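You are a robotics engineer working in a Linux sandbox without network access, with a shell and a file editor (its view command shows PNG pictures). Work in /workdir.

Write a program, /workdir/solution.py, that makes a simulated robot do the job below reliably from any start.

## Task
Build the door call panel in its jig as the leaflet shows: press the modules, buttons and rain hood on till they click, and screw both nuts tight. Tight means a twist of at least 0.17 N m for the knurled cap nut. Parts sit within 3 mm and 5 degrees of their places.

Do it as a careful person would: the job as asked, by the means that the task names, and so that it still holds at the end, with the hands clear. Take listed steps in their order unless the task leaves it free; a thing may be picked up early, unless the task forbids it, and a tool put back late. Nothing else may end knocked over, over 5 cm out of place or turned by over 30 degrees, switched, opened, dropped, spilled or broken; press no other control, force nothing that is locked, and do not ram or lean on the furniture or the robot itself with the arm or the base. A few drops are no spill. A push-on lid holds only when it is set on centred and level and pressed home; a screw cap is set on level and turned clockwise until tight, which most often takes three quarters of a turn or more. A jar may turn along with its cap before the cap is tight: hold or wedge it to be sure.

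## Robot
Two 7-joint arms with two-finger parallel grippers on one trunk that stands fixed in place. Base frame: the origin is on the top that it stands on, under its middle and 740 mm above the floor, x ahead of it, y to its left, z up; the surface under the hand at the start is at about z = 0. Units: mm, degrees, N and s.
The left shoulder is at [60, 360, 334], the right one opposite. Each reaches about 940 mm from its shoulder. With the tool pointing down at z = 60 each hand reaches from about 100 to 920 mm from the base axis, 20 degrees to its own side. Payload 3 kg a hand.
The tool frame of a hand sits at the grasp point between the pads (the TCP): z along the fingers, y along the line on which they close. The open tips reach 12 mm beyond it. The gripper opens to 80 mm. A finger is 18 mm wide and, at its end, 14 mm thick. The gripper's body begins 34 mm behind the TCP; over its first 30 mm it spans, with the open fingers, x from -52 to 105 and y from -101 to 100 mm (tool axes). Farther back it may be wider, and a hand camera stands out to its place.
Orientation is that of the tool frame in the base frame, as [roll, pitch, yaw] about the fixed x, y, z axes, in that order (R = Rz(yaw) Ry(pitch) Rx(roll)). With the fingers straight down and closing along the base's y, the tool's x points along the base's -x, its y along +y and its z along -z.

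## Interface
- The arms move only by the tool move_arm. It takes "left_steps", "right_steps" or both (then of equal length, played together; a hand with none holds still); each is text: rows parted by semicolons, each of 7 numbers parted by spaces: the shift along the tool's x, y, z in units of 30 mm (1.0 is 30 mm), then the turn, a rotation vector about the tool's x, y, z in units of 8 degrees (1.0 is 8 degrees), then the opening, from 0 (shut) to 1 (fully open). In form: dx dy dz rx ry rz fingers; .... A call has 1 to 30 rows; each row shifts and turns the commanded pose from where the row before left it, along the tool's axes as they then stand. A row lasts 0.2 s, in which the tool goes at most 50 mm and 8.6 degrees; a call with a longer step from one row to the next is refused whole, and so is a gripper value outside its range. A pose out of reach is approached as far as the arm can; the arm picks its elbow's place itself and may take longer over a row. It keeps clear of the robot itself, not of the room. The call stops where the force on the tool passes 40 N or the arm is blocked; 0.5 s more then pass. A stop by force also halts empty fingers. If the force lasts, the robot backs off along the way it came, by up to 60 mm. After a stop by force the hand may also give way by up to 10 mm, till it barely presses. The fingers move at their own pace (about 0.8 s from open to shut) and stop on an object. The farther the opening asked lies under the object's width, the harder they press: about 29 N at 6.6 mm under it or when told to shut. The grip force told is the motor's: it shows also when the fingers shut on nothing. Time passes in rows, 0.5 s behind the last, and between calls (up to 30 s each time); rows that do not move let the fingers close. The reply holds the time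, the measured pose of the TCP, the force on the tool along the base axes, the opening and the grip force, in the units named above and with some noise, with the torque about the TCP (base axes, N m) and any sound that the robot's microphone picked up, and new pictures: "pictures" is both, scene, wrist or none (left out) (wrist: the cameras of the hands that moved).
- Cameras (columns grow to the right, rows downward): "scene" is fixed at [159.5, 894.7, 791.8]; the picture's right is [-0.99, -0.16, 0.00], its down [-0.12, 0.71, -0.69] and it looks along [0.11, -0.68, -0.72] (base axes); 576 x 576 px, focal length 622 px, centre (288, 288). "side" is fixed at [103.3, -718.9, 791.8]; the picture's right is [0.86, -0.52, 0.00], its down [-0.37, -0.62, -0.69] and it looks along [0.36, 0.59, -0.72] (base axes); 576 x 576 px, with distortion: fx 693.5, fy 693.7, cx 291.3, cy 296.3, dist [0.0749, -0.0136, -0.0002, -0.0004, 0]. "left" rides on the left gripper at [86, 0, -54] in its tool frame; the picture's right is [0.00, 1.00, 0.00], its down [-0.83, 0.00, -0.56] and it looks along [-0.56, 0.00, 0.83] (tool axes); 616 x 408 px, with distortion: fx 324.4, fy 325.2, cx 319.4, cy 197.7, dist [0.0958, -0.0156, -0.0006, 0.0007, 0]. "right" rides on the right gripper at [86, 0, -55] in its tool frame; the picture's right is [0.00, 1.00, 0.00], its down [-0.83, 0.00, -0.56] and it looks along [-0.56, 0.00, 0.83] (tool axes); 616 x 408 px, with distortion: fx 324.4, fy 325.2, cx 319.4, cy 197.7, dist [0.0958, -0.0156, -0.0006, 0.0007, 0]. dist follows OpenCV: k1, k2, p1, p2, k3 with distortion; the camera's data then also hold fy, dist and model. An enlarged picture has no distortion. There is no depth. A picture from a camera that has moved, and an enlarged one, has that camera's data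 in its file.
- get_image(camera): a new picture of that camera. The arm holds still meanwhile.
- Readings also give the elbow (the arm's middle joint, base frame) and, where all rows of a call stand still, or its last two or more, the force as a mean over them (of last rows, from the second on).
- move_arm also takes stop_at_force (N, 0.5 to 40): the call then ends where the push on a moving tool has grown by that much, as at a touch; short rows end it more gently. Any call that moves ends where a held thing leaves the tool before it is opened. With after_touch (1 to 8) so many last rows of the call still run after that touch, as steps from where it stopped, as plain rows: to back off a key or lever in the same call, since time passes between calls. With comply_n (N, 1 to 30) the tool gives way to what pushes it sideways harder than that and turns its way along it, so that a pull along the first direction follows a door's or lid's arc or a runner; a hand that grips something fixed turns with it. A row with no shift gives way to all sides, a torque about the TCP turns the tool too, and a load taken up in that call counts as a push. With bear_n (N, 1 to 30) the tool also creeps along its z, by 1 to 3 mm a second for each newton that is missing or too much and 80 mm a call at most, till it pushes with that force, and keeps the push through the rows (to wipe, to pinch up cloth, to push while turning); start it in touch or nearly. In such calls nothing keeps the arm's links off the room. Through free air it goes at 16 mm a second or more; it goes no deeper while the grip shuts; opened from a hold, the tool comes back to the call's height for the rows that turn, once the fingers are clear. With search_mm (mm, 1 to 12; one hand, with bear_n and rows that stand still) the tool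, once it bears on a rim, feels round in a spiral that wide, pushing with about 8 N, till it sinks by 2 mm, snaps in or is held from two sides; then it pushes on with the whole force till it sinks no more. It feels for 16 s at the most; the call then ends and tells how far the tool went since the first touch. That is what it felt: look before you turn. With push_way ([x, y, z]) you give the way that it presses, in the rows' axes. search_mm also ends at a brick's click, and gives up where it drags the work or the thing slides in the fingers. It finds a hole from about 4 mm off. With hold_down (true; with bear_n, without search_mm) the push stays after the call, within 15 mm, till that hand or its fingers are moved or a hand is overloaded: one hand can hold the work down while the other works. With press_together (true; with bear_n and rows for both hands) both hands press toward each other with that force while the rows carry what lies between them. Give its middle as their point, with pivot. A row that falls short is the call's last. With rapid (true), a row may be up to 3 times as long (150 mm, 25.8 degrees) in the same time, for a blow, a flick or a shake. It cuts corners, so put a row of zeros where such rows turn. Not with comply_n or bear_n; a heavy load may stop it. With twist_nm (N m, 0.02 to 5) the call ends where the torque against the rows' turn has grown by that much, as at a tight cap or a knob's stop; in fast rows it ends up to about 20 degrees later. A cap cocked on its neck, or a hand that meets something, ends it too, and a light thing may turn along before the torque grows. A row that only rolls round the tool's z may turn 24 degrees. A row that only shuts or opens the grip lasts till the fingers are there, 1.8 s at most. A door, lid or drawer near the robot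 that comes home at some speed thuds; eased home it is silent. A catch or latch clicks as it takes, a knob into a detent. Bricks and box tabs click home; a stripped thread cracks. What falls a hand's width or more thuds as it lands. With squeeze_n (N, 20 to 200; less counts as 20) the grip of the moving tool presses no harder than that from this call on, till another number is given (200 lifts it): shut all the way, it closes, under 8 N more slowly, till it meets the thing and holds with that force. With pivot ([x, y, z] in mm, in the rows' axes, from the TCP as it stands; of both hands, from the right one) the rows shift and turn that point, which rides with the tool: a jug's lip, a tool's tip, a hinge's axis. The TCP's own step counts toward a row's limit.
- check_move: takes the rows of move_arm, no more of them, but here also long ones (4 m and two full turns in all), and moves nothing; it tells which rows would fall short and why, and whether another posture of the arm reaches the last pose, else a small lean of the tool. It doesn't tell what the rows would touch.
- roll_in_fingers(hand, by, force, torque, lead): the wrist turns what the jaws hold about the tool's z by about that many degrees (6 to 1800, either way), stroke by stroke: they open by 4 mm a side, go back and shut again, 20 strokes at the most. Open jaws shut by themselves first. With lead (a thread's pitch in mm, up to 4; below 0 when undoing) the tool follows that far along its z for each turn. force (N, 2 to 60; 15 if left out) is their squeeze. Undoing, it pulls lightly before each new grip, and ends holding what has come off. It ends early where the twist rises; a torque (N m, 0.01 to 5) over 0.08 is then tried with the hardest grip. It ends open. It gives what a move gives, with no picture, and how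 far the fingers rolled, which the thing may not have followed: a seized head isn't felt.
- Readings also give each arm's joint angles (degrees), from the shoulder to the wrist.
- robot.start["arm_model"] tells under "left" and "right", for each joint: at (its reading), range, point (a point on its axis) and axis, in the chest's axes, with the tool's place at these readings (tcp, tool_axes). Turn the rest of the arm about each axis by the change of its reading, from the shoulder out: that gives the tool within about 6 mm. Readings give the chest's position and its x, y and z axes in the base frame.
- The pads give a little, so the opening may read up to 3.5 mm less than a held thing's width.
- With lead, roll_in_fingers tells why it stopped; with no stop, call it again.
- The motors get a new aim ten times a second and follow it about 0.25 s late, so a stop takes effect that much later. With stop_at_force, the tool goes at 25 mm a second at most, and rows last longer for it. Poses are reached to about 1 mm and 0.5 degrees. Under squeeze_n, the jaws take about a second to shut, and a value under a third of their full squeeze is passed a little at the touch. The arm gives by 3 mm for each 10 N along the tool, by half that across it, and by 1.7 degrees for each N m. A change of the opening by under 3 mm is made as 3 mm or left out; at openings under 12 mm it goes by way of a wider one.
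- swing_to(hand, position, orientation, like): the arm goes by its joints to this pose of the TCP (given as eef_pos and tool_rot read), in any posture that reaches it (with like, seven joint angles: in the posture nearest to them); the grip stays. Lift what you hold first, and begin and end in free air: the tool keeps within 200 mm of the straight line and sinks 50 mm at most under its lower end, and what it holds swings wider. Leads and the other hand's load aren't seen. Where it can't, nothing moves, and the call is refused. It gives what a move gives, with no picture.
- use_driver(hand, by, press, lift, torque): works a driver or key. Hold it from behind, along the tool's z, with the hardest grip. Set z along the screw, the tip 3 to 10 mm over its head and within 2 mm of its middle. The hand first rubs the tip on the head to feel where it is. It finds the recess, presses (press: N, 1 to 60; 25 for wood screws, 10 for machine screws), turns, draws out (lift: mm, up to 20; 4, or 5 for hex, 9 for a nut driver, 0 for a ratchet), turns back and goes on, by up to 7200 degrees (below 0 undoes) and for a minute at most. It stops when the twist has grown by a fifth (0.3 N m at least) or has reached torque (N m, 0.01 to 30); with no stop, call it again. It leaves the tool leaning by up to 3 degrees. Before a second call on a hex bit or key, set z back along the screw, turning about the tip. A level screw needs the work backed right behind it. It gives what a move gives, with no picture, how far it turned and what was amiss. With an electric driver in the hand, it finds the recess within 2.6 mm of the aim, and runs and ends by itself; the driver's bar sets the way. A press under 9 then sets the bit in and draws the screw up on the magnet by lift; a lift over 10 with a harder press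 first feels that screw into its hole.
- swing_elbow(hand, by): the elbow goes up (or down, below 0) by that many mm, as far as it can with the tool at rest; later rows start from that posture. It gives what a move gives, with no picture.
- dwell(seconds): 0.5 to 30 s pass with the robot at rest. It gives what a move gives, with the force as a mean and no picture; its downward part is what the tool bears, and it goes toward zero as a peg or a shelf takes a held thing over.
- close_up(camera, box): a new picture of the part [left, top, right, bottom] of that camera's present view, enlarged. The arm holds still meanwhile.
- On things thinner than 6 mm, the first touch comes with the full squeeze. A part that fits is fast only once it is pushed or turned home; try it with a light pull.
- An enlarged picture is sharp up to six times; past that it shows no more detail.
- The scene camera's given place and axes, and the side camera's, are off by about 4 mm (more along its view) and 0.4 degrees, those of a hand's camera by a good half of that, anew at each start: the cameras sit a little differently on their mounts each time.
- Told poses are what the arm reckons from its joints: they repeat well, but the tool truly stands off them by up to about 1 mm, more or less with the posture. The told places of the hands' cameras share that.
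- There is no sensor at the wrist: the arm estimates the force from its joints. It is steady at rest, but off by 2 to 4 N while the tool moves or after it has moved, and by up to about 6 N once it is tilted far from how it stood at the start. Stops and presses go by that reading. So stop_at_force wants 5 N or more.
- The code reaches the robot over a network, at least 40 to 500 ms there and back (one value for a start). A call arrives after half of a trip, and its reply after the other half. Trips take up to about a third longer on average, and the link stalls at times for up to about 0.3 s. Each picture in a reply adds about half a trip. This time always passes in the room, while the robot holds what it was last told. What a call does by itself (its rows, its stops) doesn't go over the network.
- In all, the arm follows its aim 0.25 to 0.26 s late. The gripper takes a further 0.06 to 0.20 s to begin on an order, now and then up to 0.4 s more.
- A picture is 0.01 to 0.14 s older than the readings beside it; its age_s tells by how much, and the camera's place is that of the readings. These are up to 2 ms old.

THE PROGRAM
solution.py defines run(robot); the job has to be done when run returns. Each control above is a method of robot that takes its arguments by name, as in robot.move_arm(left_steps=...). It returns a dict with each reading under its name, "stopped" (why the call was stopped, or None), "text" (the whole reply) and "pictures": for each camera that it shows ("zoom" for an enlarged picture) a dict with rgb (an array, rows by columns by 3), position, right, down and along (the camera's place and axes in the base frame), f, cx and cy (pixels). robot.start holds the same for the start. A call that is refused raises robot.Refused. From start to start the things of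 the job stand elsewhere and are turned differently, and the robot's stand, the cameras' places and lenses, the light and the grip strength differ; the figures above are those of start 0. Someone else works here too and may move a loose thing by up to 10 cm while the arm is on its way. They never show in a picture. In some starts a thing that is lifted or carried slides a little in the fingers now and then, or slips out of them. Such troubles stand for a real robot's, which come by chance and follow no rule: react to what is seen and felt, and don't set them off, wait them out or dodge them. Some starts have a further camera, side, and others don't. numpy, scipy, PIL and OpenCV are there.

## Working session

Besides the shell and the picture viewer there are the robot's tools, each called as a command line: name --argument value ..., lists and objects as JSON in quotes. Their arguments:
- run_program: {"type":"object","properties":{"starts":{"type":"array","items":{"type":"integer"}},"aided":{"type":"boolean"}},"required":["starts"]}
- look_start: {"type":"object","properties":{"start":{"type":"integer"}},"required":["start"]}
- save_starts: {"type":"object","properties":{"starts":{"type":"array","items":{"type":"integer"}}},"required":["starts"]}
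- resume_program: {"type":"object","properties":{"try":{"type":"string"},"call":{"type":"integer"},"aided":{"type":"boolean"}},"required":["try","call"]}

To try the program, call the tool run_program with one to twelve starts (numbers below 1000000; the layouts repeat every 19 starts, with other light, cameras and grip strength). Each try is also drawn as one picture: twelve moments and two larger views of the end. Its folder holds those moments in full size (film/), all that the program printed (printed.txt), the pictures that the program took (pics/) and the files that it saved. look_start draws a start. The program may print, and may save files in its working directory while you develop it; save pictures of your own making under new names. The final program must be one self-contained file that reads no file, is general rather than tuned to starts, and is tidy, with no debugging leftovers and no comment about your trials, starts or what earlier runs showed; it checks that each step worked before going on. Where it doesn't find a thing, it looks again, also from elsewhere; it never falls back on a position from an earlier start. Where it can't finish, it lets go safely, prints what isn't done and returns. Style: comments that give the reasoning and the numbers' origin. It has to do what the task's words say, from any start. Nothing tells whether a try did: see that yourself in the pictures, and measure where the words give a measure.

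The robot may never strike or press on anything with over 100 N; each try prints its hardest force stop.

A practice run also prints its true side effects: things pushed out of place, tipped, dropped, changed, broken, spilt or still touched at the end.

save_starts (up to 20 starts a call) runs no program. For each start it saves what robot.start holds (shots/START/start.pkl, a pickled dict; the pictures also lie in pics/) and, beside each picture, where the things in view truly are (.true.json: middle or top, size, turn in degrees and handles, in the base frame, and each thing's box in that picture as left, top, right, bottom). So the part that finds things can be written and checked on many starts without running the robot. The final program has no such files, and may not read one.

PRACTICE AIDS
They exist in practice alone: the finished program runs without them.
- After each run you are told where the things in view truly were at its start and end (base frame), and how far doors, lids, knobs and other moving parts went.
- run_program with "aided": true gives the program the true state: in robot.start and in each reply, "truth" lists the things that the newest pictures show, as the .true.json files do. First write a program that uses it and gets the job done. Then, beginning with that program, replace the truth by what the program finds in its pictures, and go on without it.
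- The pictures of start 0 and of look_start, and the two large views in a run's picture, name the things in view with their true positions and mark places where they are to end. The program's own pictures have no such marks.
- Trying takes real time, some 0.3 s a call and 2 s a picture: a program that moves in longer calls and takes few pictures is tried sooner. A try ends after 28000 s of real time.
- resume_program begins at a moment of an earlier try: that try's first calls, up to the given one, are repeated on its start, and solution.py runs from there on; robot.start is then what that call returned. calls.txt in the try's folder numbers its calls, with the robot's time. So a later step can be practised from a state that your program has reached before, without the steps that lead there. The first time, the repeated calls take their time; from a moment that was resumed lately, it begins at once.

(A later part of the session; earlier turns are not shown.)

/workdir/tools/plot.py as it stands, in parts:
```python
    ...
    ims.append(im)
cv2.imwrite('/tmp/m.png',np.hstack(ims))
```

```bash
cd /workdir; cat src/60_arm.py; cat tools/dbg.py
```

```text
# ---------------------------------------------------------------------------------------------
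# An arm: rows, swings, routes and its camera
# ---------------------------------------------------------------------------------------------

class Trouble(Exception):
    """A step did not go as planned; the caller looks again and makes a new plan."""


# A held thing, the tool's pose in its frame, and its width between the pads.
Load = collections.namedtuple('Load', 'thing grasp width')

JAW_ROOM = 8        # how much wider than a part the fingers come and go
LINK_ROOM = 13      # what check_move keeps free between the robot's links
HOVER = 60          # from so high over a grasp, the hand's camera sees the part and all round it

# Facing backward, an arm turns the narrow side of its shoulder to the other one's work.
PARKED = np.array([-158.0, 12, 0, 108, 0, 60, -45])


def divided(path, step):
    """A path of postures with more put in, so that no joint turns by over a step at a time."""
    return np.vstack([np.linspace(a, b, 2 + int(np.abs(b - a).max() / step))
                      for a, b in zip(path, path[1:])])


class Arm:
    def __init__(self, robot, name, room):
        self.robot, self.name, self.room, self.reply = robot, name, room, robot.start
        self.chain = Chain(robot.start['arm_model'][name], np.array(robot.start['chest position']))
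        self.other, self.rng = None, np.random.default_rng(0)
        self.aim = self.pose                        # the commanded pose, which rows add to
        self.gap = min(self.read('opening'), 80.0)  # the commanded opening
        self.load = None                            # what the fingers hold
        picture = robot.start['pictures'][name]
        self.camera = inverse(self.pose) @ camera_pose(picture)     # in the tool frame
        self.lens = {key: picture[key] for key in ('f', 'cx', 'cy', 'dist')}
        self.size = np.array(picture['rgb'].shape[1::-1])
        self.mat = None                             # the mat's colour in this camera

    def note(self, reply):
        self.reply = self.other.reply = reply
        # A push fit snaps as it goes home, and pops if it is pulled off again.
        heard = ' '.join(line for line in reply['text'].splitlines() if line.startswith('heard'))
        for sound in re.findall('snap|pop', heard):
            self.room.snapped = sound == 'snap'
        # A held thing reads up to 3.5 mm narrower than it is.
        if self.load and self.read('opening') < self.load.width - 5:
            thing, self.load, self.aim = self.load.thing, None, self.pose
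            thing.lose(self.pose[:3, 3])
            raise Trouble(f'the {thing.kind} slipped out of the fingers')

    def read(self, key):
        return self.reply[f'{self.name}_{key}']

    @property
    def pose(self):
        T = shift(*self.read('eef_pos'))
        T[:3, :3] = Rotation.from_euler('xyz', self.read('tool_rot'), degrees=True).as_matrix()
        return T

    @property
    def joints(self):
        return np.array(self.read('joint angles'))

    # -- straight moves --

    def rows(self, poses, step, rate, rest=0):
        """Calls whose rows lead from the commanded pose through the poses, then stand still.

        A row goes `step` mm and `rate` degrees at most; the robot allows 50 and 8.6.
        """
        rows, at = [], self.aim
        for A, B in zip((self.aim, *poses), poses):
            way, angle = apart(A, B)
            n = max(1, math.ceil(way / step), math.ceil(angle / rate))
            for i in range(n):
                # The robot rounds a row to 0.1 mm, so each one makes up for the one before.
                D = inverse(at) @ nudge(A, difference(A, B) * (i + 1) / n)
                by, about = D[:3, 3].round(1), rotvec(D).round(1)
                at = at @ shift(*by) @ turn(*about)
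                rows.append([*by / 30, *about / 8])
        rows = [' '.join(f'{v:.5f}' for v in [*row, self.gap / 80])
                for row in rows + [[0] * 6] * rest]
        return [{f'{self.name}_steps': '; '.join(rows[i:i + 30])} for i in range(0, len(rows), 30)]

    def can(self, *poses):
        """Whether the robot's own check lets the tool pass through these poses from here."""
        return 'fall short' not in self.robot.check_move(**self.rows(poses, 2000, 90)[0])['text']

    def move(self, *poses, step=30.0, rate=8.3, rest=0, **options):
        """Move straight through the poses; gives why the call was stopped, or None."""
        for steps in self.rows(poses, step, rate, rest):
            self.note(self.robot.move_arm(**steps, **options))
            short = 'out of reach' in self.reply['text']
            if short or self.reply['stopped']:
                self.aim = self.pose
                return self.reply['stopped'] or 'out of reach'
        self.aim = self.pose if 'bear_n' in options else [self.aim, *poses][-1]
        return None

    def touch(self, tool, slow):
        """Move to a pose till something is felt, the last mm at 10 mm/s; tells whether it was.

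        The force reads up to 4 N off in motion; the arm's lag adds 8 N to the 8 N that stop it.
        """
        return bool(self.move(shift(z=slow) @ tool, step=10, stop_at_force=8)
                    or self.move(tool, step=2, stop_at_force=8))

    def grip(self, gap, **options):
        if gap != self.gap:
            self.gap = min(gap, 80.0)
            self.move(rest=1, **options)

    # -- postures and routes --

    def body(self, other=PARKED):
        """The rest of the robot as this arm's obstacles, with the other arm in a posture."""
        axes = [arm.chain.shoulder[:2] for arm in (self, self.other)]
        # check_move keeps the hand 101 mm off a base's axis.
        bases = [(*axis, z, 101 if z < 170 else 72) for axis in axes for z in range(20, 300, 20)]
        # The mast between the bases: a puck, a plate on it, and a pole that leans backward.
        mast = [*[(0, 0, z, 50) for z in (10, 40)],
                *[(x, y, 98, 19) for x in range(45, -100, -15) for y in (-11, 11)],
                *[((100 - z) / 5, 0, z, 22) for z in range(115, 640, 15)]]
        return np.vstack([bases, mast, self.other.chain.links(other)[0] + [0, 0, 0, LINK_ROOM]])

    def self_gap(self, q, other=PARKED):
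        """How far each posture keeps the arm and its hand off the rest of the robot."""
        body, links = self.body(other), self.chain.links(q)
        back = np.linalg.inv(self.chain.forward(q)[0])
        near = np.concatenate([np.broadcast_to(body, (len(q), *body.shape)), links[:, :5]], 1)
        local = near[..., :3] @ back[:, :3, :3].transpose(0, 2, 1) + back[:, None, :3, 3]
        hand = (box_distance(hand_boxes(40)[:-1], local) - near[..., 3]).min(1)
        foreign = np.hypot(*(body[:, :2] - self.chain.shoulder[:2]).T) > 1
        forearm, shoulder = links[:, 8:, None], links[:, None, :2]
        folded = np.linalg.norm((forearm - shoulder)[..., :3], axis=3)
        folded -= forearm[..., 3] + shoulder[..., 3]
        return np.minimum.reduce([hand, sphere_gap(links[:, :7], body[foreign]),
                                  sphere_gap(links[:, 8:], body), folded.min((1, 2)) - LINK_ROOM])

    def postures(self, targets, rise=0):
        """For each tool pose: the best posture so high over it, from which the tool can come
        straight down, and its cost (infinite where there is none)."""
        best, least = np.zeros((len(targets), 7)), np.full(len(targets), np.inf)
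        for elbow in (0.0, -40.0, 40.0):
            index = np.flatnonzero(least > 1.5)
            if not len(index):
                break
            q, reached = self.chain.natural(targets[index], elbow)
            q, index = q[reached], index[reached]
            if not len(index):
                continue
            top, reached = self.chain.solve(shift(z=rise) @ targets[index], q, free=True)
            gap = np.min([self.self_gap(q), self.self_gap(top),
                          self.room.link_gap(self.chain.links(q)[:, 5:])], 0)
            # The arm is stretched when the fourth joint reads about 27.
            slack = np.min([(self.chain.slack(p), (p[:, 3] - 33) / 2) for p in (q, top)], (0, 1))
            cost = (np.maximum(30 - gap, 0) / 15 + np.maximum(6 - gap, 0) / 2
                    + np.maximum(12 - slack, 0) / 4
                    + np.maximum(np.abs(q[:, 4]) - 45, 0) / 60 + abs(elbow) / 40)
            cost[(gap < 0) | (slack < 2) | ~reached] = np.inf
            better = cost < least[index]
            best[index[better]], least[index[better]] = top[better], cost[better]
        return best, least

    def raised(self, q, rise):
        """The posture from which move_arm goes straight down to q, or None."""
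        T = self.chain.forward(q)[0]
        for z in np.linspace(0, rise, math.ceil(abs(rise) / 25) + 1)[1:]:
            q, reached = self.chain.solve(shift(z=z) @ T, q, free=True)
            if not reached[0] or self.chain.slack(q)[0] < 2:
                return None
        return q.reshape(7)

    def leg(self, start, goal, height):
        """Postures along the joints' own way, with the tool kept level or lifted to a height."""
        ends = []
        for q in (start, goal):
            ends.append(self.raised(q, max(height - self.chain.forward(q)[0][0, 2, 3], 0)))
            if ends[-1] is None:
                return None
        n = math.ceil(np.abs(ends[1] - ends[0])[:6].max() / 35 + 0.01)
        q = np.linspace(*ends, n + 1)
        T = self.chain.forward(q)[0]
        T[:, 2, 3] = np.linspace(T[0, 2, 3], T[-1, 2, 3], n + 1)
        level, reached = self.chain.solve(T, q)
        keep = reached & (np.abs(level - q).max(1) < 25) & (self.chain.slack(level) > 2)
        q[keep] = level[keep]
        return [start, *q, goal]

    def gaps(self, q):
        """Per posture: how far it keeps off the rest of the robot, and off the room."""
        links = self.room.link_gap(self.chain.links(q)[:, 5:])
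        hand = self.room.travel_gap(self.chain.forward(q)[0], self.gap, self.load)
        return np.c_[self.self_gap(q, self.other.joints), np.minimum(links, hand)]

    def plain_route(self, start, goal, needed):
        """A path that goes up, across and down, as low as possible; None if there is none."""
        # A detour leads over the middle of the table, or close round the arm's own base.
        vias = [np.r_[j1, j2, 0, j4, 0, j6, (start[6] + goal[6]) / 2]
                for j2, j4, j6 in ((-5, 150, 35), (-30, 140, 70))
                for j1 in ((start[0] + goal[0]) / 2, 30)]
        for height in (0, 110, 150, 220, 300, 380):
            for stops in [[start, goal]] + [[start, via, goal] for via in vias if height > 110]:
                legs = [self.leg(a, b, height) for a, b in zip(stops, stops[1:])]
                if None not in legs and (self.gaps(divided(sum(legs, []), 4)) >= needed).all():
                    return sum(legs, [])
        return None

    def random_route(self, start, goal, needed):
        """Grow clear paths from both ends toward random postures, till both reach the same one."""
        trees, spread = ([[start]], [[goal]]), np.array([25, 20, 8, 20, 25, 25, 60])
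        for _ in range(300):
            target = start + self.rng.random() * (goal - start) + self.rng.normal(0, spread)
            target = target.clip(self.chain.low + 6, self.chain.high - 6)
            arrived = []
            for tree in trees:
                path = min(tree, key=lambda path: norm((path[-1] - target) / spread))
                q = divided([path[-1], target], 4)
                clear = (self.gaps(q) >= needed).all(1)
                if clear.all() or clear.argmin() > 4:
                    tree.append([*path, target if clear.all() else q[clear.argmin() - 2]])
                arrived.append(clear.all())
            if all(arrived):
                return divided(trees[0][-1] + trees[1][-1][::-1], 45)
        return None

    def travel(self, goal, pose=None):
        """Swing to a posture along a clear route, and end at the pose given for it."""
        if goal is not PARKED and np.abs(self.other.joints - PARKED).max() > 15:
            self.other.travel(PARKED)
        for route in (self.plain_route, self.random_route, self.random_route):
            # A path keeps 5 mm off the robot and 15 mm off the room, or as much as its ends do.
            needed = np.minimum(self.gaps(np.array([self.joints, goal])).min(0), (5, 15)) - 2
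            path = route(self.joints, goal, needed)
            if path is not None:
                with contextlib.suppress(self.robot.Refused):
                    return self.swing_along(path, pose)
        raise Trouble(f'the {self.name} arm has no clear way')

    def swing_along(self, path, pose):
        for q in path:
            if np.abs(q - self.joints).max() < 2:
                continue
            # The arm's model is good to some mm only, so the very last pose is told exactly.
            last = pose is not None and np.abs(q - path[-1]).max() < 2
            T = pose if last else self.chain.forward(q)[0][0]
            angles = Rotation.from_matrix(T[:3, :3]).as_euler('xyz', degrees=True)
            try:
                reply = self.robot.swing_to(hand=self.name, position=T[:3, 3].tolist(),
                                            orientation=angles.tolist(), like=q.tolist())
                self.aim = T
                self.note(reply)
            except self.robot.Refused:
                # A swing keeps further off the robot's body than rows along the same way do.
                poses = [*self.chain.forward(divided([self.joints, q], 12))[0][1:-1], T]
                if not self.can(*poses):
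                    raise
                self.move(*poses, step=15, rate=5)
            if self.reply['stopped'] or apart(T, self.pose)[0] > 4:
                self.aim = self.pose
                raise Trouble(f'the {self.name} arm stopped on its way')
        if pose is not None and max(apart(self.aim, pose)) > 0.1:
            self.move(pose)

    def clear_height(self, tool):
        """How far over a pose the hand and its load are free to travel."""
        rises = np.arange(HOVER, 180, 10)
        poses = np.array([shift(z=z) @ tool for z in rises])
        return rises[self.room.travel_gap(poses, self.gap, self.load).clip(max=15).argmax()]

    def hover(self, tool):
        """Go over a pose, to a clear height if the arm reaches it, ready to come straight down."""
        for rise in (self.clear_height(tool), HOVER):
            (top,), (cost,) = self.postures(tool[None], rise)
            if np.isfinite(cost):
                self.travel(top, shift(z=rise) @ tool)
                if self.can(tool):
                    return
        raise Trouble(f'the {self.name} arm cannot reach down there')

    def rise(self, base):
        """Go straight up to the clear height over a pose below the tool."""
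        way = base[2, 3] + self.clear_height(base) - self.aim[2, 3]
        if way > 1:
            self.move(shift(z=way) @ self.aim, step=15)

    def let_go(self):
        """Open the fingers a little, and lift them clear."""
        self.load = None
        if self.gap == 0:
            self.grip(self.read('opening') + JAW_ROOM + 0.5)
        self.rise(self.aim)

    # -- the hand's camera --

    def look(self, points=None):
        """An undistorted picture: the whole view, or enlarged round some points."""
        # The camera's told place strays up to 2 mm from the tool's, so the settled tool's is used.
        self.note(self.robot.dwell(seconds=0.5))
        low, high = np.zeros(2), self.size
        if points is not None:
            p = apply(inverse(self.pose @ self.camera), points)
            xy = p[:, :2] / np.maximum(p[:, 2:], 1)
            r2 = np.square(xy).sum(1, keepdims=True).clip(max=1.5)
            k1, k2 = self.lens['dist'][:2]
            xy *= 1 + k1 * r2 + k2 * r2 ** 2
            uv = self.lens['f'] * xy + [self.lens['cx'], self.lens['cy']]
            low, high = uv.min(0).clip(0, self.size), uv.max(0).clip(0, self.size)
        half = np.maximum((high - low) / 2, self.size / 12)      # sharp up to six times
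        middle = np.clip((low + high) / 2, half, self.size - half)
        box = [int(v) for v in (*(middle - half), *(middle + half))]
        picture = self.robot.close_up(camera=self.name, box=box)['pictures']['zoom']
        view = View(picture, self.pose @ self.camera, self.mat)
        view.blockers = [(fingers_shape(round(self.read('opening'))), self.pose)]
        view.robot = np.vstack([self.body(self.other.joints), self.chain.links(self.joints)[0, :9]])
        view.robot[:, 3] = view.robot[:, 3].clip(min=32)    # so that none of the mast peeps out
        return view


# ---- development logging ----
import os, sys, time, warnings
warnings.simplefilter('ignore')
np.set_printoptions(precision=2, suppress=True, linewidth=200)
_S = dict(n=0, t=0.0, calls=0, robot=None, truth=None)
_LOG = open('log.txt', 'w', buffering=1)
def log(*a): print('%4d %6.1f' % (_S['calls'], _S['t']), *a, file=_LOG)
def ypr(T): return ' '.join('%.1f' % v for v in np.r_[T[:3, 3], Rotation.from_matrix(T[:3, :3]).as_euler('xyz', degrees=True)])
def vec(v): return '[' + ' '.join('%.2f' % x for x in v) + ']'
def _wrap(owner, name, after):
    old = owner[name] if isinstance(owner, dict) else getattr(owner, name)
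    def new(*a, **k):
        r = old(*a, **k); after(r, *a, **k); return r
    owner.__setitem__(name, new) if isinstance(owner, dict) else setattr(owner, name, new)
def _save(view, items, tag):
    im = view.rgb.copy()
    for shape, T in items:
        for u, v in view.project(apply(T, shape.points[view.visible(shape, T)])):
            cv2.circle(im, (int(u * 16), int(v * 16)), 10, (255, 0, 255), -1, cv2.LINE_AA, 4)
    name = 'o%04d_%s.jpg' % (_S['calls'], tag); cv2.imwrite(name, im[..., ::-1], [cv2.IMWRITE_JPEG_QUALITY, 88])
def _keep(view, tag, **more):
    import pickle
    pickle.dump(dict(rgb=cv2.imencode('.png', view.rgb)[1], f=view.f, centre=view.centre, pose=view.pose, mat=view.mat, robot=view.robot, truth=_S['truth'], **more), open('v%04d_%s.pkl' % (_S['calls'], tag), 'wb'))
def _kind(shape): return next((k for k, s in SHAPES.items() if s is shape), 'panel')
def _fit(r, shape, guess, views, freedom, axes=np.eye(4)):
    f = sys._getframe(2); who = f.f_code.co_name
    if who in ('confirm', 'inspect', 'settle'): return
    if who == '<listcomp>': who = sys._getframe(3).f_code.co_name
    if who == 'view_load' and freedom[0] == 3 and r[1] < .45: return
    d = difference(guess, r[0]); R = axes[:3, :3]
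    log('  fit', who, _kind(shape), 'sup %.2f' % r[1], 'by', vec(np.r_[d[:3] @ R, d[3:] @ R]), '' if who in ('view_load', 'fit_mount') else ypr(r[0]))
    _save(views[0], [(shape, r[0])], who + '_' + _kind(shape))
_wrap(globals(), 'fit_pose', _fit)
def _confirm(r, view, shape, guess):
    if sys._getframe(2).f_code.co_name == 'identify': return
    log('  confirm', _kind(shape), 'score %.2f paint %.2f' % (r[0], paint_scores(view, paint_template(shape, r[1], 4), r[1][None])[0]), 'by', vec(difference(guess, r[1])), ypr(r[1])); _save(view, [(shape, r[1])], 'confirm_' + _kind(shape))
_wrap(globals(), 'confirm', _confirm)
def _identify(r, view, kinds, spots, pitch, *a):
    if pitch < 10: _keep(view, 'id', spots=spots, kinds=list(kinds))
    second = next((e for e in r if e[1] != r[0][1]), None) if r else None
    log('  identify', len(spots), '%.2f %s %s' % (r[0][0], r[0][1], ypr(r[0][2])) if r else list(kinds), '| %.2f %s' % second[:2] if second else '')
    if r and (pitch < 10 or r[0][0] > .4): _save(view, [(SHAPES[r[0][1]], r[0][2])], 'id_' + r[0][1])
_wrap(globals(), 'identify', _identify)
def _lean(T): return round(math.copysign(math.degrees(math.acos(min(1, -T[2, 2]))), T[2, 0]))
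def _plan(m, self, thing, seat, *a):
    log('PLAN', thing.kind, 'cpu %.0f' % time.process_time(), *([] if m.arm is None else [m.arm.name, 'cost %.1f w %.0f lean %d/%d' % (m.cost, m.width, _lean(thing.pose @ m.grasp), _lean(m.target @ m.grasp)), 'G', ypr(m.grasp), '->', 'seat' if m.result is None else ypr(m.result)]))
_wrap(Planner, 'plan', _plan)
def _down(r, self, arm, target):
    c = box_corners(arm.load.thing.shape.bounds); off = apply(arm.pose @ inverse(arm.load.grasp), c) - apply(target, c)
    log('  down' if r < 3.5 else '  HIGH', arm.load.thing.kind, 'mean', vec(off.mean(0)), 'max %.1f' % off[:, 2].max())
_wrap(Job, 'height_over', _down)
_wrap(Job, 'lower', lambda r, self, arm, target: log('  lower %.2f' % r))
_wrap(Arm, 'random_route', lambda r, self, a, b, n: log('  random_route', self.name, None if r is None else len(r), a.round(), b.round(), n))
_note = Arm.note
def note(self, reply):
    _S['t'] = reply['time']
    extra = [l[:130] for l in reply['text'].split('\n') if not l.startswith(('left_', 'right_', 'chest', 'time', 'stops so')) and 'joints allow' not in l and 'changed by as much' not in l]
    f = sys._getframe(2); who = f.f_code.co_name
    if who == 'look' or who == 'touch' and not extra[1:] and 'heard' not in reply['text']: pass
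    elif extra or reply['stopped'] or who == 'press_hood' or who == 'grip' and self.gap == 0 and f.f_back.f_code.co_name != 'screw':
        n = self.name
        log('   ', who, n[0], 'z %.1f' % reply[n + '_eef_pos'][2], 'F', reply[n + '_contact_force'], 'M', reply[n + '_moment'], 'o', reply[n + '_opening'], reply[n + '_grip_force'], 'STOP' if reply['stopped'] else '', *extra)
    _note(self, reply)
Arm.note = note
def _ti(self, *a): Exception.__init__(self, *a); log('TROUBLE', *a)
Trouble.__init__ = _ti
class Spy:
    def __init__(self, robot):
        self._r = robot
        if 'left' not in (robot.start.get('pictures') or {}) or 'right' not in robot.start['pictures']:
            pics = {n: robot.get_image(camera=n)['pictures'][n] for n in ('left', 'right')}
            self.start = {**robot.start, 'pictures': pics}
    def __getattr__(self, k):
        v = getattr(self._r, k)
        if k in ('start', 'Refused'): return v
        def call(**kw):
            _S['calls'] += 1
            try: r = v(**kw)
            except self._r.Refused as e:
                log('REFUSED', k, str(e)[:100], np.round(kw.get('like', 0), 0), 'from', _S.get('q', {}).get(kw.get('hand')), 'other', _S.get('q', {}).get({'left': 'right', 'right': 'left'}.get(kw.get('hand')))); raise
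            if 'left_joint angles' in r: _S['q'] = {n: np.round(r[n + '_joint angles']) for n in ('left', 'right')}
            if k == 'dwell': _S['last'] = r
            if k == 'close_up' and 'last' in _S:
                n, l = kw['camera'], _S['last']; T = shift(*l[n + '_eef_pos']); T[:3, :3] = Rotation.from_euler('xyz', l[n + '_tool_rot'], degrees=True).as_matrix()
                print(n, _S['calls'], *apply(inverse(T), r['pictures']['zoom']['position']).round(2), file=open('mounts.txt', 'a'))
            if r.get('truth'): _S['truth'] = r['truth']
            return r
        return call
def _truth(r, self, arm, part, *a):
    seat = self.seat(part, part.pose); d = difference(seat, part.pose); R = self.jig.pose[:3, :3]
    t = [t for t in _S['truth'] or [] if part.kind in t['name'] and norm(np.array(t['centre']) - part.middle) < 30]
    log('  CHECK', part.kind, 'miss %.1f' % r, vec(np.r_[d[:3] @ R, d[3:] @ R]), *([t[0]['centre'], t[0]['yaw'], t[0].get('tilt')] if t else []))
_wrap(Job, 'check_seat', _truth)
_wrap(Job, 'free_turn', lambda r, self, arm, stud, way: way > 0 and log('  stroke', 8 * len(r), 'z %.1f aim %.1f nut %.1f' % (arm.pose[2, 3], arm.aim[2, 3], stud[2, 3]), 'F', arm.read('contact_force'), 'o', arm.read('opening')))
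def _inspect(r, self, thing, guess):
    log('  inspect', thing.kind, '%.2f' % r, 'guess', ypr(guess), *([] if thing.pose is None else ['now', ypr(thing.pose)]), *[[t['centre'], t['yaw'], t.get('tilt')] for t in _S['truth'] or [] if thing.kind in t['name'] and norm(np.array(t['centre']) - apply(guess, thing.shape.middle)) < 60])
    for i, v in enumerate(_S["round"][:1]): _save(v, [(thing.shape, guess if thing.pose is None else thing.pose)], 'inspect%d' % i)
def _round(r, self, thing, point, height, corners=None):
    _S['round'] = r
    for i, v in enumerate(r): _keep(v, 'round%d' % i, kind=thing.kind, point=point, known=[(_kind(s), T) for s, T in self.room.known([thing])], tool=v.blockers[0][1], area=self.room.mat)
_wrap(Finder, 'inspect', _inspect); _wrap(Finder, 'views_round', _round)
import pickle, base64
def _dump(job):
    r = job.room
    st = dict(things=[{k: v for k, v in vars(t).items() if k != 'shape'} for t in (*r.things, r.leaflet)], room={k: v for k, v in vars(r).items() if k not in ('things', 'leaflet')},
              arms=[dict(mat=a.mat, aim=a.aim, gap=a.gap, camera=a.camera) for a in job.arms])
    pickle.dump(st, open('state_%04d.pkl' % _S['calls'], 'wb'))
def _restore(job, st):
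    r = job.room
    for t, d in zip((*r.things, r.leaflet), st['things']): vars(t).update(d)
    vars(r).update(st['room'])
    for a, d in zip(job.arms, st['arms']): vars(a).update(d)
_advance = Job.advance
def advance(self, part, *a): _dump(self); return _advance(self, part, *a)
Job.advance = advance
_run = run
_print = print
def print(*a, **k):
    if k or not str(a[0]).startswith('Trying'): _print(*a, **k)
def run(robot):
    _run(Spy(robot)); log('END cpu %.0f' % time.process_time())
```

```bash
cd /workdir; ls runs/055_start4109/pics | grep png | tail -40 | tr '\n' ' '; echo; ls runs/055_start4109/film; tail -260 runs/055_start4109/calls.txt | awk '{printf "%s:%s:%s  ", $1,$2,substr($4,1,5)} END{print ""}'; cat tools/mont.py
```

```text
431_zoom.png 459_zoom.png 486_zoom.png 507_zoom.png 509_zoom.png 528_zoom.png 538_zoom.png 564_zoom.png 576_zoom.png 606_zoom.png 611_zoom.png 621_zoom.png 626_zoom.png 648_zoom.png 660_zoom.png 684_zoom.png 688_zoom.png 697_zoom.png 702_zoom.png 713_zoom.png 726_zoom.png 737_zoom.png 742_zoom.png 752_zoom.png 757_zoom.png 779_zoom.png 786_zoom.png 797_zoom.png 802_zoom.png 811_zoom.png 821_zoom.png 848_zoom.png 852_zoom.png 862_zoom.png 867_zoom.png 872_zoom.png 886_zoom.png 899_zoom.png 917_zoom.png 923_zoom.png 
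00_0s.png
01_51s.png
02_125s.png
03_208s.png
04_324s.png
05_639s.png
06_789s.png
07_1082s.png
08_1334s.png
09_1646s.png
10_2261s.png
11_2402s.png
1260:2015.4:swing  1261:2017.2:swing  1262:2018.0:swing  1263:2018.8:swing  1264:2019.6:swing  1265:2021.4:swing  1266:2023.8:swing  1267:2026.8:swing  1268:2028.8:swing  1269:2030.6:swing  1270:2032.2:swing  1271:2033.0:swing  1272:2034.8:swing  1273:2037.2:swing  1274:2039.2:swing  1275:2041.6:swing  1276:2043.4:swing  1277:2045.0:swing  1278:2046.0:move_  1279:2047.1:dwell  1280:2047.2:close  1281:2048.4:dwell  1282:2048.5:close  1283:2050.2:dwell  1284:2050.3:close  1285:2052.0:dwell  1286:2052.2:close  1287:2054.2:swing  1288:2055.3:dwell  1289:2055.5:close  1290:2056.7:dwell  1291:2056.8:close  1292:2059.5:swing  1293:2060.6:dwell  1294:2060.7:close  1295:2062.2:swing  1296:2063.3:dwell  1297:2063.4:close  1298:2065.9:swing  1299:2067.0:dwell  1300:2067.1:close  1301:2070.1:swing  1302:2071.2:dwell  1303:2071.3:close  1304:2073.1:swing  1305:2074.2:dwell  1306:2074.3:close  1307:2076.0:swing  1308:2077.4:swing  1309:2078.5:dwell  1310:2078.6:close  1311:2088.8:swing  1312:2090.8:swing  1313:2091.9:dwell  1314:2092.1:close  1315:2093.8:swing  1316:2095.5:swing  1317:2097.1:swing  1318:2098.2:dwell  1319:2098.3:close  1320:2100.2:swing  1321:2101.9:swing  1322:2103.7:swing  1323:2106.2:swing  1324:2107.8:swing  1325:2109.5:swing  1326:2111.1:swing  1327:2113.6:swing  1328:2115.7:swing  1329:2117.3:swing  1330:2119.7:swing  1331:2121.4:swing  1332:2123.1:swing  1333:2124.7:move_  1334:2125.8:dwell  1335:2125.9:close  1336:2127.5:swing  1337:2129.1:swing  1338:2129.9:swing  1339:2131.0:dwell  1340:2131.1:close  1341:2132.3:swing  1342:2133.1:swing  1343:2134.2:dwell  1344:2134.3:close  1345:2135.5:dwell  1346:2135.6:close  1347:2138.6:swing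  1348:2140.2:swing  1349:2141.3:dwell  1350:2141.4:close  1351:2142.6:dwell  1352:2142.7:close  1353:2144.6:dwell  1354:2144.7:close  1355:2147.3:swing  1356:2149.0:swing  1357:2150.8:swing  1358:2152.6:swing  1359:2154.2:swing  1360:2156.4:swing  1361:2157.2:swing  1362:2159.1:swing  1363:2161.0:swing  1364:2162.6:swing  1365:2164.4:swing  1366:2166.1:swing  1367:2167.8:swing  1368:2168.9:dwell  1369:2169.0:close  1370:2170.8:swing  1371:2172.4:swing  1372:2174.1:swing  1373:2175.2:dwell  1374:2175.3:close  1375:2176.9:swing  1376:2178.5:swing  1377:2179.6:dwell  1378:2179.7:close  1379:2182.0:swing  1380:2183.6:swing  1381:2185.2:swing  1382:2186.3:dwell  1383:2186.4:close  1384:2188.4:swing  1385:2190.9:swing  1386:2193.3:swing  1387:2195.2:swing  1388:2197.7:swing  1389:2199.6:swing  1390:2201.1:swing  1391:2203.6:swing  1392:2205.3:swing  1393:2207.7:swing  1394:2209.2:swing  1395:2210.9:swing  1396:2212.0:dwell  1397:2212.1:close  1398:2213.7:swing  1399:2216.0:swing  1400:2217.1:dwell  1401:2217.2:close  1402:2218.8:dwell  1403:2218.9:close  1404:2220.1:dwell  1405:2220.2:close  1406:2222.0:dwell  1407:2222.1:close  1408:2224.5:swing  1409:2226.0:swing  1410:2227.2:dwell  1411:2227.2:close  1412:2228.5:dwell  1413:2228.6:close  1414:2231.0:swing  1415:2232.7:swing  1416:2234.5:swing  1417:2236.0:swing  1418:2237.8:swing  1419:2238.6:swing  1420:2241.1:swing  1421:2243.0:swing  1422:2244.7:swing  1423:2247.7:swing  1424:2250.3:swing  1425:2252.0:swing  1426:2252.8:swing  1427:2253.9:dwell  1428:2254.0:close  1429:2255.2:dwell  1430:2255.3:close  1431:2257.8:swing  1432:2260.0:swing  1433:2261.1:dwell  1434:2261.2:close  1435:2262.4:dwell  1436:2262.5:close  1437:2264.3:dwell  1438:2264.4:close  1439:2267.5:swing  1440:2268.8:swing  1441:2269.6:swing  1442:2270.8:dwell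  1443:2270.8:close  1444:2273.4:swing  1445:2274.5:dwell  1446:2274.6:close  1447:2276.2:swing  1448:2277.0:swing  1449:2278.1:dwell  1450:2278.2:close  1451:2287.6:swing  1452:2289.1:swing  1453:2290.9:swing  1454:2292.0:dwell  1455:2292.1:close  1456:2294.4:swing  1457:2295.2:swing  1458:2296.3:dwell  1459:2296.4:close  1460:2298.4:swing  1461:2299.5:dwell  1462:2299.6:close  1463:2302.9:swing  1464:2304.3:swing  1465:2305.4:dwell  1466:2305.5:close  1467:2307.3:swing  1468:2308.4:dwell  1469:2308.5:close  1470:2310.3:swing  1471:2312.0:swing  1472:2313.1:dwell  1473:2313.2:close  1474:2332.4:move_  1475:2334.3:swing  1476:2336.2:swing  1477:2338.6:swing  1478:2340.8:swing  1479:2342.4:swing  1480:2344.4:swing  1481:2346.0:swing  1482:2348.5:swing  1483:2350.3:swing  1484:2352.6:swing  1485:2355.0:swing  1486:2356.7:swing  1487:2358.4:swing  1488:2360.0:swing  1489:2360.1:check  1490:2361.2:dwell  1491:2361.3:close  1492:2362.4:move_  1493:2365.7:move_  1494:2367.5:move_  1495:2368.6:move_  1496:2369.6:move_  1497:2370.6:move_  1498:2371.6:move_  1499:2372.6:move_  1500:2373.6:move_  1501:2374.6:move_  1502:2375.6:move_  1503:2376.6:move_  1504:2378.0:move_  1505:2378.8:swing  1506:2379.6:swing  1507:2381.5:swing  1508:2383.3:swing  1509:2384.9:swing  1510:2385.7:swing  1511:2386.5:swing  1512:2387.3:swing  1513:2389.2:swing  1514:2391.6:swing  1515:2393.9:swing  1516:2396.2:swing  1517:2398.6:swing  1518:2400.3:swing  1519:2401.8:swing  
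import sys, numpy as np
from PIL import Image
def mont(files, out, cols, scale=1.0):
    ims=[Image.open(f).convert('RGB') for f in files]
    ims=[i.resize((int(i.width*scale),int(i.height*scale)),Image.LANCZOS) for i in ims]
    w=max(i.width for i in ims); h=max(i.height for i in ims)
    rows=(len(ims)+cols-1)//cols
    M=Image.new('RGB',(w*cols,h*rows))
    for k,i in enumerate(ims): M.paste(i,((k%cols)*w,(k//cols)*h))
    M.save(out)
if __name__=='__main__':
    mont(sys.argv[4:],sys.argv[1],int(sys.argv[2]),float(sys.argv[3]))
```

```bash
cd /workdir; sed -n 1085,1262p runs/055_start4109/calls.txt | awk '{printf "%s:%s:%s  ", $1,$2,substr($4,1,5)} END{print ""}'; ls runs/055_start4109/pics | grep png | sort -n | tail -70 | tr '\n' ' '
```

```text
1085:1709.7:move_  1086:1711.3:move_  1087:1712.1:move_  1088:1712.2:check  1089:1717.1:move_  1090:1718.1:move_  1091:1718.2:check  1092:1723.4:move_  1093:1724.8:move_  1094:1725.7:move_  1095:1725.8:check  1096:1730.6:move_  1097:1731.6:move_  1098:1731.7:check  1099:1736.7:move_  1100:1738.6:move_  1101:1739.4:move_  1102:1739.5:check  1103:1744.3:move_  1104:1745.5:move_  1105:1745.7:check  1106:1751.3:move_  1107:1753.2:move_  1108:1754.0:move_  1109:1754.1:check  1110:1758.9:move_  1111:1759.9:move_  1112:1760.1:check  1113:1764.9:move_  1114:1766.3:move_  1115:1767.3:move_  1116:1767.4:check  1117:1772.2:move_  1118:1773.2:move_  1119:1773.4:check  1120:1779.0:move_  1121:1780.8:move_  1122:1781.6:move_  1123:1781.7:check  1124:1786.6:move_  1125:1787.6:move_  1126:1787.7:check  1127:1792.5:move_  1128:1794.0:move_  1129:1794.8:move_  1130:1795.0:check  1131:1799.8:move_  1132:1800.8:move_  1133:1800.9:check  1134:1804.8:move_  1135:1806.3:move_  1136:1807.1:move_  1137:1807.3:check  1138:1812.1:move_  1139:1813.1:move_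  1140:1813.2:check  1141:1814.9:move_  1142:1815.9:move_  1143:1816.7:move_  1144:1816.8:check  1145:1820.4:move_  1146:1821.6:move_  1147:1821.8:check  1148:1823.0:move_  1149:1824.1:move_  1150:1825.5:move_  1151:1826.6:dwell  1152:1826.7:close  1153:1837.1:move_  1154:1839.9:swing  1155:1842.8:swing  1156:1842.9:check  1157:1844.0:dwell  1158:1844.1:close  1159:1846.2:swing  1160:1848.2:swing  1161:1849.0:swing  1162:1849.1:check  1163:1850.2:dwell  1164:1850.3:close  1165:1851.2:move_  1166:1853.8:move_  1167:1855.6:move_  1168:1856.6:move_  1169:1858.4:move_  1170:1860.4:swing  1171:1862.4:swing  1172:1862.5:check  1173:1863.6:dwell  1174:1863.7:close  1175:1865.7:move_  1176:1867.7:swing  1177:1869.7:swing  1178:1870.5:swing  1179:1870.6:check  1180:1871.7:dwell  1181:1871.8:close  1182:1877.2:move_  1183:1878.7:move_  1184:1880.3:move_  1185:1882.3:swing  1186:1884.2:swing  1187:1885.6:move_  1188:1886.7:dwell  1189:1886.8:close  1190:1888.0:dwell  1191:1888.1:close  1192:1896.4:move_  1193:1899.2:swing  1194:1902.0:swing  1195:1902.1:check  1196:1903.2:dwell  1197:1903.3:close  1198:1906.5:swing  1199:1909.5:swing  1200:1912.5:swing  1201:1912.6:check  1202:1913.7:dwell  1203:1913.8:close  1204:1914.7:move_  1205:1917.3:move_  1206:1919.1:move_  1207:1920.1:move_  1208:1921.7:move_  1209:1924.7:swing  1210:1928.0:swing  1211:1929.4:move_  1212:1932.4:swing  1213:1935.4:swing  1214:1935.5:check  1215:1936.6:dwell  1216:1936.7:close  1217:1942.0:move_  1218:1943.0:move_  1219:1944.6:move_  1220:1946.8:swing  1221:1949.0:swing  1222:1949.8:swing  1223:1951.4:move_  1224:1952.5:dwell  1225:1952.6:close  1226:1954.4:swing  1227:1955.2:swing  1228:1956.3:dwell  1229:1956.4:close  1230:1957.6:dwell  1231:1957.7:close  1232:1976.6:move_  1233:1978.3:swing  1234:1979.7:swing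  1235:1979.8:check  1236:1980.9:dwell  1237:1981.0:close  1238:1983.0:swing  1239:1984.7:swing  1240:1984.8:check  1241:1985.9:dwell  1242:1986.0:close  1243:1986.9:move_  1244:1989.5:move_  1245:1991.3:move_  1246:1992.3:move_  1247:1993.9:move_  1248:1995.7:swing  1249:1997.8:swing  1250:1999.2:move_  1251:2000.9:swing  1252:2002.7:swing  1253:2002.8:check  1254:2003.9:dwell  1255:2004.0:close  1256:2009.4:move_  1257:2010.9:move_  1258:2012.5:move_  1259:2013.7:swing  1260:2015.4:swing  1261:2017.2:swing  1262:2018.0:swing  
917_zoom.png 923_zoom.png 1079_zoom.png 1085_zoom.png 1090_zoom.png 1100_zoom.png 1106_zoom.png 1219_zoom.png 1226_zoom.png 1232_zoom.png 1242_zoom.png 1249_zoom.png 1257_zoom.png 1259_zoom.png 1265_zoom.png 1271_zoom.png 1285_zoom.png 1294_zoom.png 1298_zoom.png 1300_zoom.png 1306_zoom.png 1311_zoom.png 1324_zoom.png 1350_zoom.png 1352_zoom.png 1354_zoom.png 1356_zoom.png 1359_zoom.png 1361_zoom.png 1364_zoom.png 1367_zoom.png 1370_zoom.png 1373_zoom.png 1376_zoom.png 1380_zoom.png 1384_zoom.png 1389_zoom.png 1405_zoom.png 1410_zoom.png 1414_zoom.png 1416_zoom.png 1420_zoom.png 1422_zoom.png 1424_zoom.png 1440_zoom.png 1445_zoom.png 1449_zoom.png 1454_zoom.png 1468_zoom.png 1472_zoom.png 1474_zoom.png 1476_zoom.png 1478_zoom.png 1482_zoom.png 1484_zoom.png 1499_zoom.png 1501_zoom.png 1506_zoom.png 1508_zoom.png 1510_zoom.png 1515_zoom.png 1518_zoom.png 1522_zoom.png 1527_zoom.png 1531_zoom.png 1534_zoom.png 1538_zoom.png 1541_zoom.png 1545_zoom.png 1563_zoom.png 
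```

```bash
cd /workdir/runs/055_start4109/pics; python3 - <<'E'
import json,cv2,numpy as np
ns=[1219,1226,1232,1242,1249,1257,1259,1265,1271,1285,1294,1298,1300,1306,1311,1324,1350,1352,1541,1563]
ims=[]
for n in ns:
    im=cv2.imread(f'{n}_zoom.png'); s=min(380/im.shape[1],300/im.shape[0]); im=cv2.resize(im,None,fx=s,fy=s,interpolation=cv2.INTER_AREA)
    c=np.zeros((300,380,3),np.uint8); c[:im.shape[0],:im.shape[1]]=im; cv2.putText(c,str(n),(4,18),0,.6,(0,255,255),2); ims.append(c)
cv2.imwrite('/tmp/m.png',np.vstack([np.hstack(ims[i:i+4]) for i in range(0,20,4)]))
E
```

```text
(no output)
```

View /tmp/m.png

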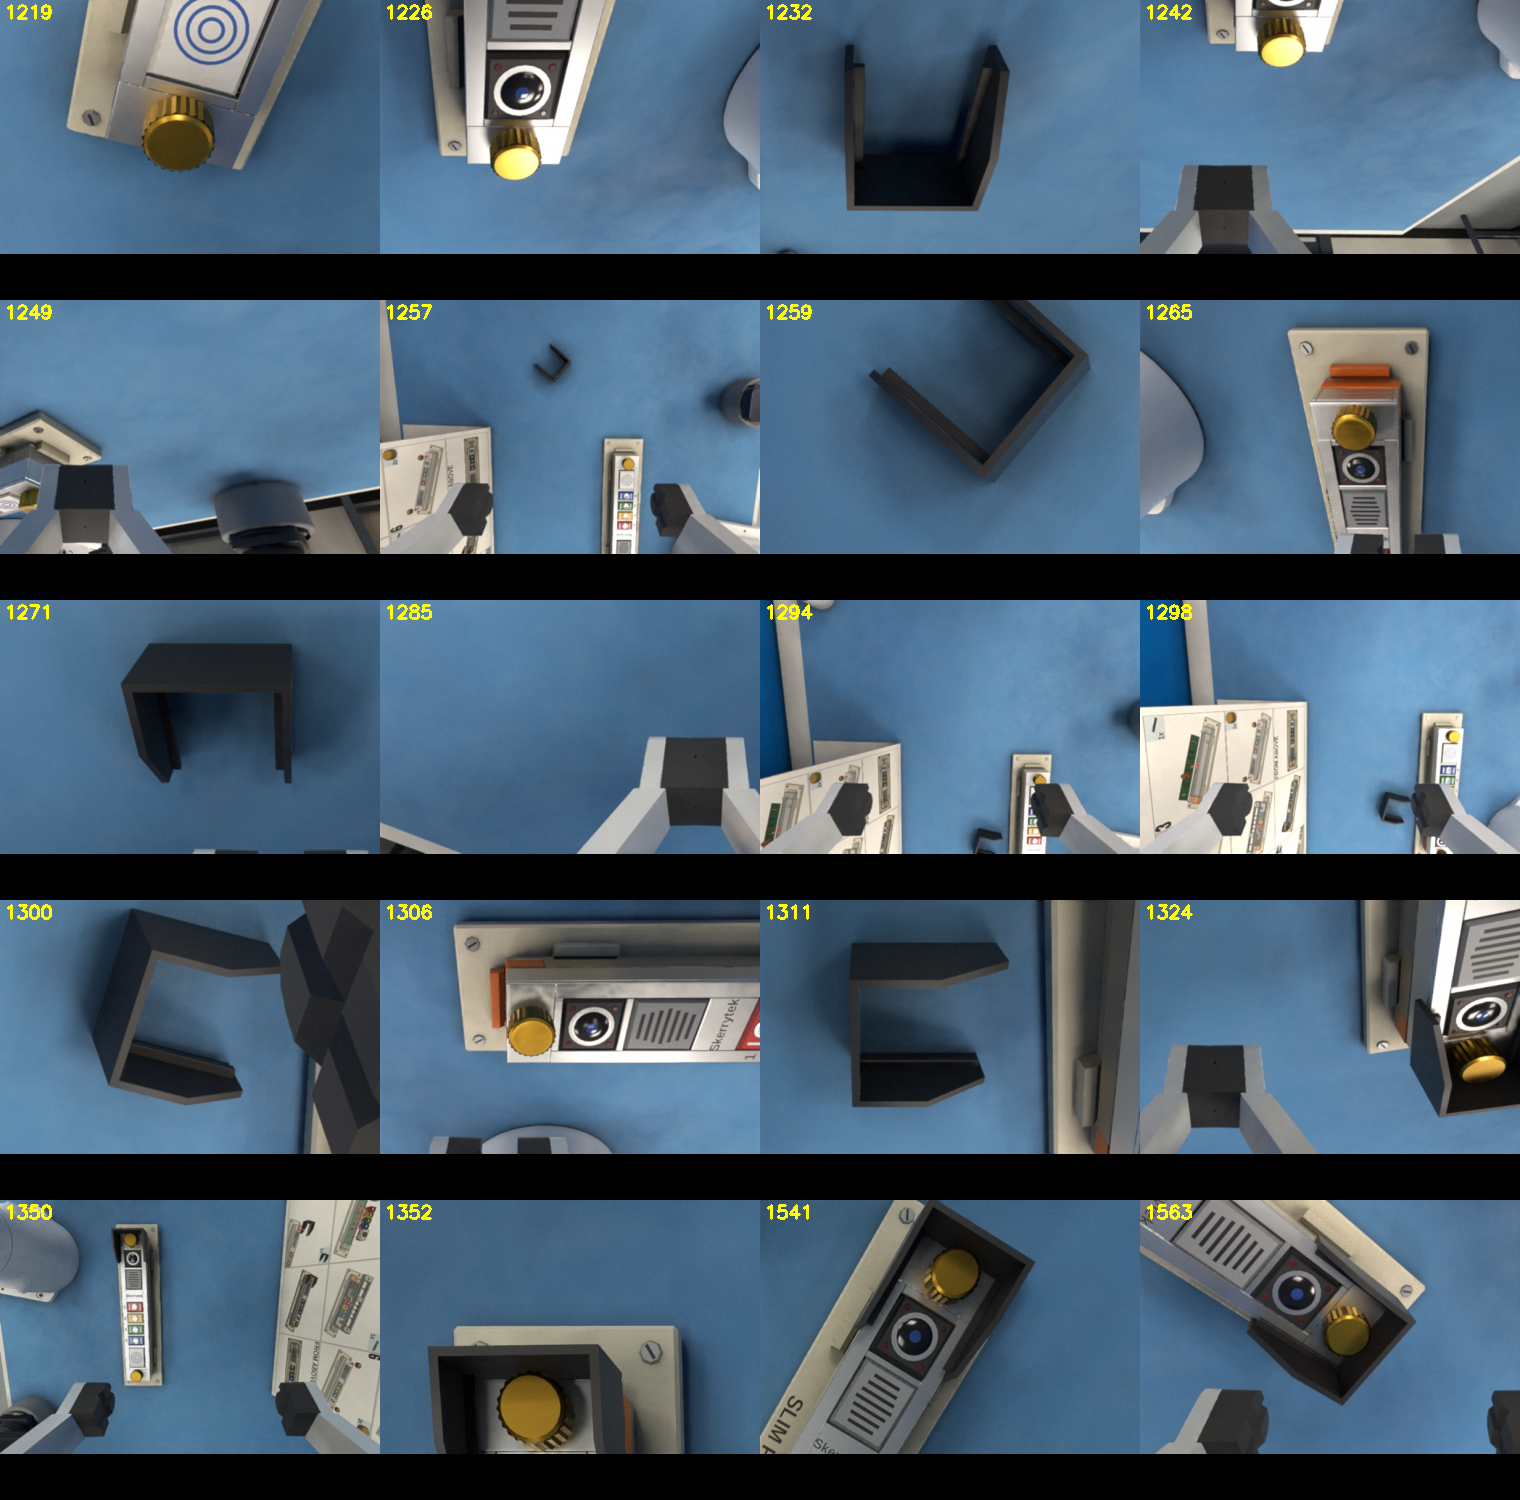

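```bash
cd /workdir; for r in runs/04[689]_* runs/054_*; do [ -f $r/log.txt ] && grep -H -c "PLAN hood .* w 3 " $r/log.txt; done | grep -v ':0' ; echo; grep -h -B1 "TROUBLE .*slipped" runs/054_*/log.txt | grep -v "^--" | cut -c1-260 | head -20; echo; grep -H "TROUBLE" runs/04[689]_*/log.txt runs/054_*/log.txt | sed 's/.*TROUBLE//' | sort | uniq -c | sort -rn
```

```text
runs/046_start4013/log.txt:1
runs/046_start4014/log.txt:1
runs/046_start4016/log.txt:1
runs/046_start4017/log.txt:1
runs/046_start4022/log.txt:1
runs/046_start4024/log.txt:1
runs/046_start4026/log.txt:2
runs/048_start4039/log.txt:1
runs/048_start4040/log.txt:1
runs/048_start4041/log.txt:1
runs/048_start4042/log.txt:1
runs/048_start4043/log.txt:1
runs/048_start4044/log.txt:1
runs/048_start4060/log.txt:1
runs/048_start4062/log.txt:1
runs/049_start4070/log.txt:1
runs/049_start4071/log.txt:1
runs/049_start4073/log.txt:1
runs/049_start4074/log.txt:1
runs/049_start4076/log.txt:1
runs/049_start4077/log.txt:1
runs/049_start4080/log.txt:1
runs/049_start4082/log.txt:1
runs/049_start4083/log.txt:1
runs/054_start4095/log.txt:1
runs/054_start4097/log.txt:1
runs/054_start4098/log.txt:1
runs/054_start4099/log.txt:1
runs/054_start4100/log.txt:1
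runs/054_start4102/log.txt:1

 124  178.6     rise l z 83.2 F [0.0, 1.3, 0.4] M [0.21, 0.11, -0.04] o 0.0 31.0 STOP stopped in row 4 (left hand): the held thing left the tool; the commanded pose is now the measured one
 124  178.6 TROUBLE the board slipped out of the fingers
 177  256.2     rise l z 73.7 F [-0.2, 1.8, -0.2] M [-0.06, 0.15, -0.07] o 0.0 33.6 STOP stopped in row 5 (left hand): the held thing left the tool; the commanded pose is now the measured one
 177  256.2 TROUBLE the nut slipped out of the fingers
 500  798.2     travel r z 108.8 F [-0.3, 0.9, 0.0] M [-0.18, 0.03, 0.05] o 0.0 32.0 STOP heard: thud stopped (right hand): the held thing left the tool; the commanded pose is now the measured one
 500  798.2 TROUBLE the green slipped out of the fingers
 734 1113.8     travel r z 100.8 F [0.1, 1.2, 0.9] M [-0.14, 0.06, 0.11] o 0.0 1.0 STOP stopped (right hand): the held thing left the tool; the commanded pose is now the measured one
 734 1113.8 TROUBLE the fascia slipped out of the fingers
 366  623.8     travel l z 93.2 F [-1.7, -0.2, 0.5] M [-0.28, -0.41, 0.03] o 0.0 28.5 STOP stopped (left hand): the held thing left the tool; the commanded pose is now the measured one
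 366  623.8 TROUBLE the red slipped out of the fingers
 642 1147.3     travel r z 108.3 F [-2.0, -1.1, 0.9] M [0.2, -0.18, -0.04] o 0.0 27.0 STOP stopped (right hand): the held thing left the tool; the commanded pose is now the measured one
 642 1147.3 TROUBLE the blue slipped out of the fingers
 291  400.8     rise l z 77.0 F [1.6, 0.1, -0.2] M [0.09, 0.39, -0.06] o 0.0 21.4 STOP stopped in row 4 (left hand): the held thing left the tool; the commanded pose is now the measured one
 291  400.8 TROUBLE the speaker slipped out of the fingers
 332  458.6     rise r z 79.8 F [0.9, 0.0, 0.6] M [0.04, 0.13, -0.08] o 0.0 21.8 STOP stopped in row 5 (right hand): the held thing left the tool; the commanded pose is now the measured one
 332  458.6 TROUBLE the speaker slipped out of the fingers

     78  the hood is not home yet
     31  the camera does not go onto its seat
     22  the camera is not home yet
     16  no way is found to move the fascia
      8  the nut slipped out of the fingers
      8  the board slipped out of the fingers
      5  the speaker slipped out of the fingers
      5  the speaker does not go onto its seat
      5  the blue slipped out of the fingers
      4  the speaker is not where it was
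      4  the speaker does not show in the fingers as it should
      4  the right arm has no clear way
      4  the green slipped out of the fingers
      4  the fascia slipped out of the fingers
      4  the camera is not where it was
      3  the yellow slipped out of the fingers
      3  the red slipped out of the fingers
      3  the nut does not show on its seat
      3  the hood does not show in the fingers as it should
      3  the camera slipped out of the fingers
      2  the yellow is not where it was
      2  the nut is not where it was
      2  the left arm cannot reach down there
      2  the hood could not be fitted
      2  the board is not home yet
      2  the board does not go onto its seat
      2  the blue is not where it was
      2  the backplate slipped out of the fingers
      2  something lies in the way on the table
      2  no way is found to move the green
      1  the speaker is not home yet
      1  the red is not where it was
      1  the reader slipped out of the fingers
      1  the hood slipped out of the fingers
      1  the hood is not where it was
      1  the fingers did not close on the yellow as planned
      1  the fingers did not close on the red as planned
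      1  the fingers did not close on the camera as planned
      1  the fascia does not go onto its seat
      1  the fascia could not be fitted
      1  the board is not where it was
      1  the backplate is not where it was
```

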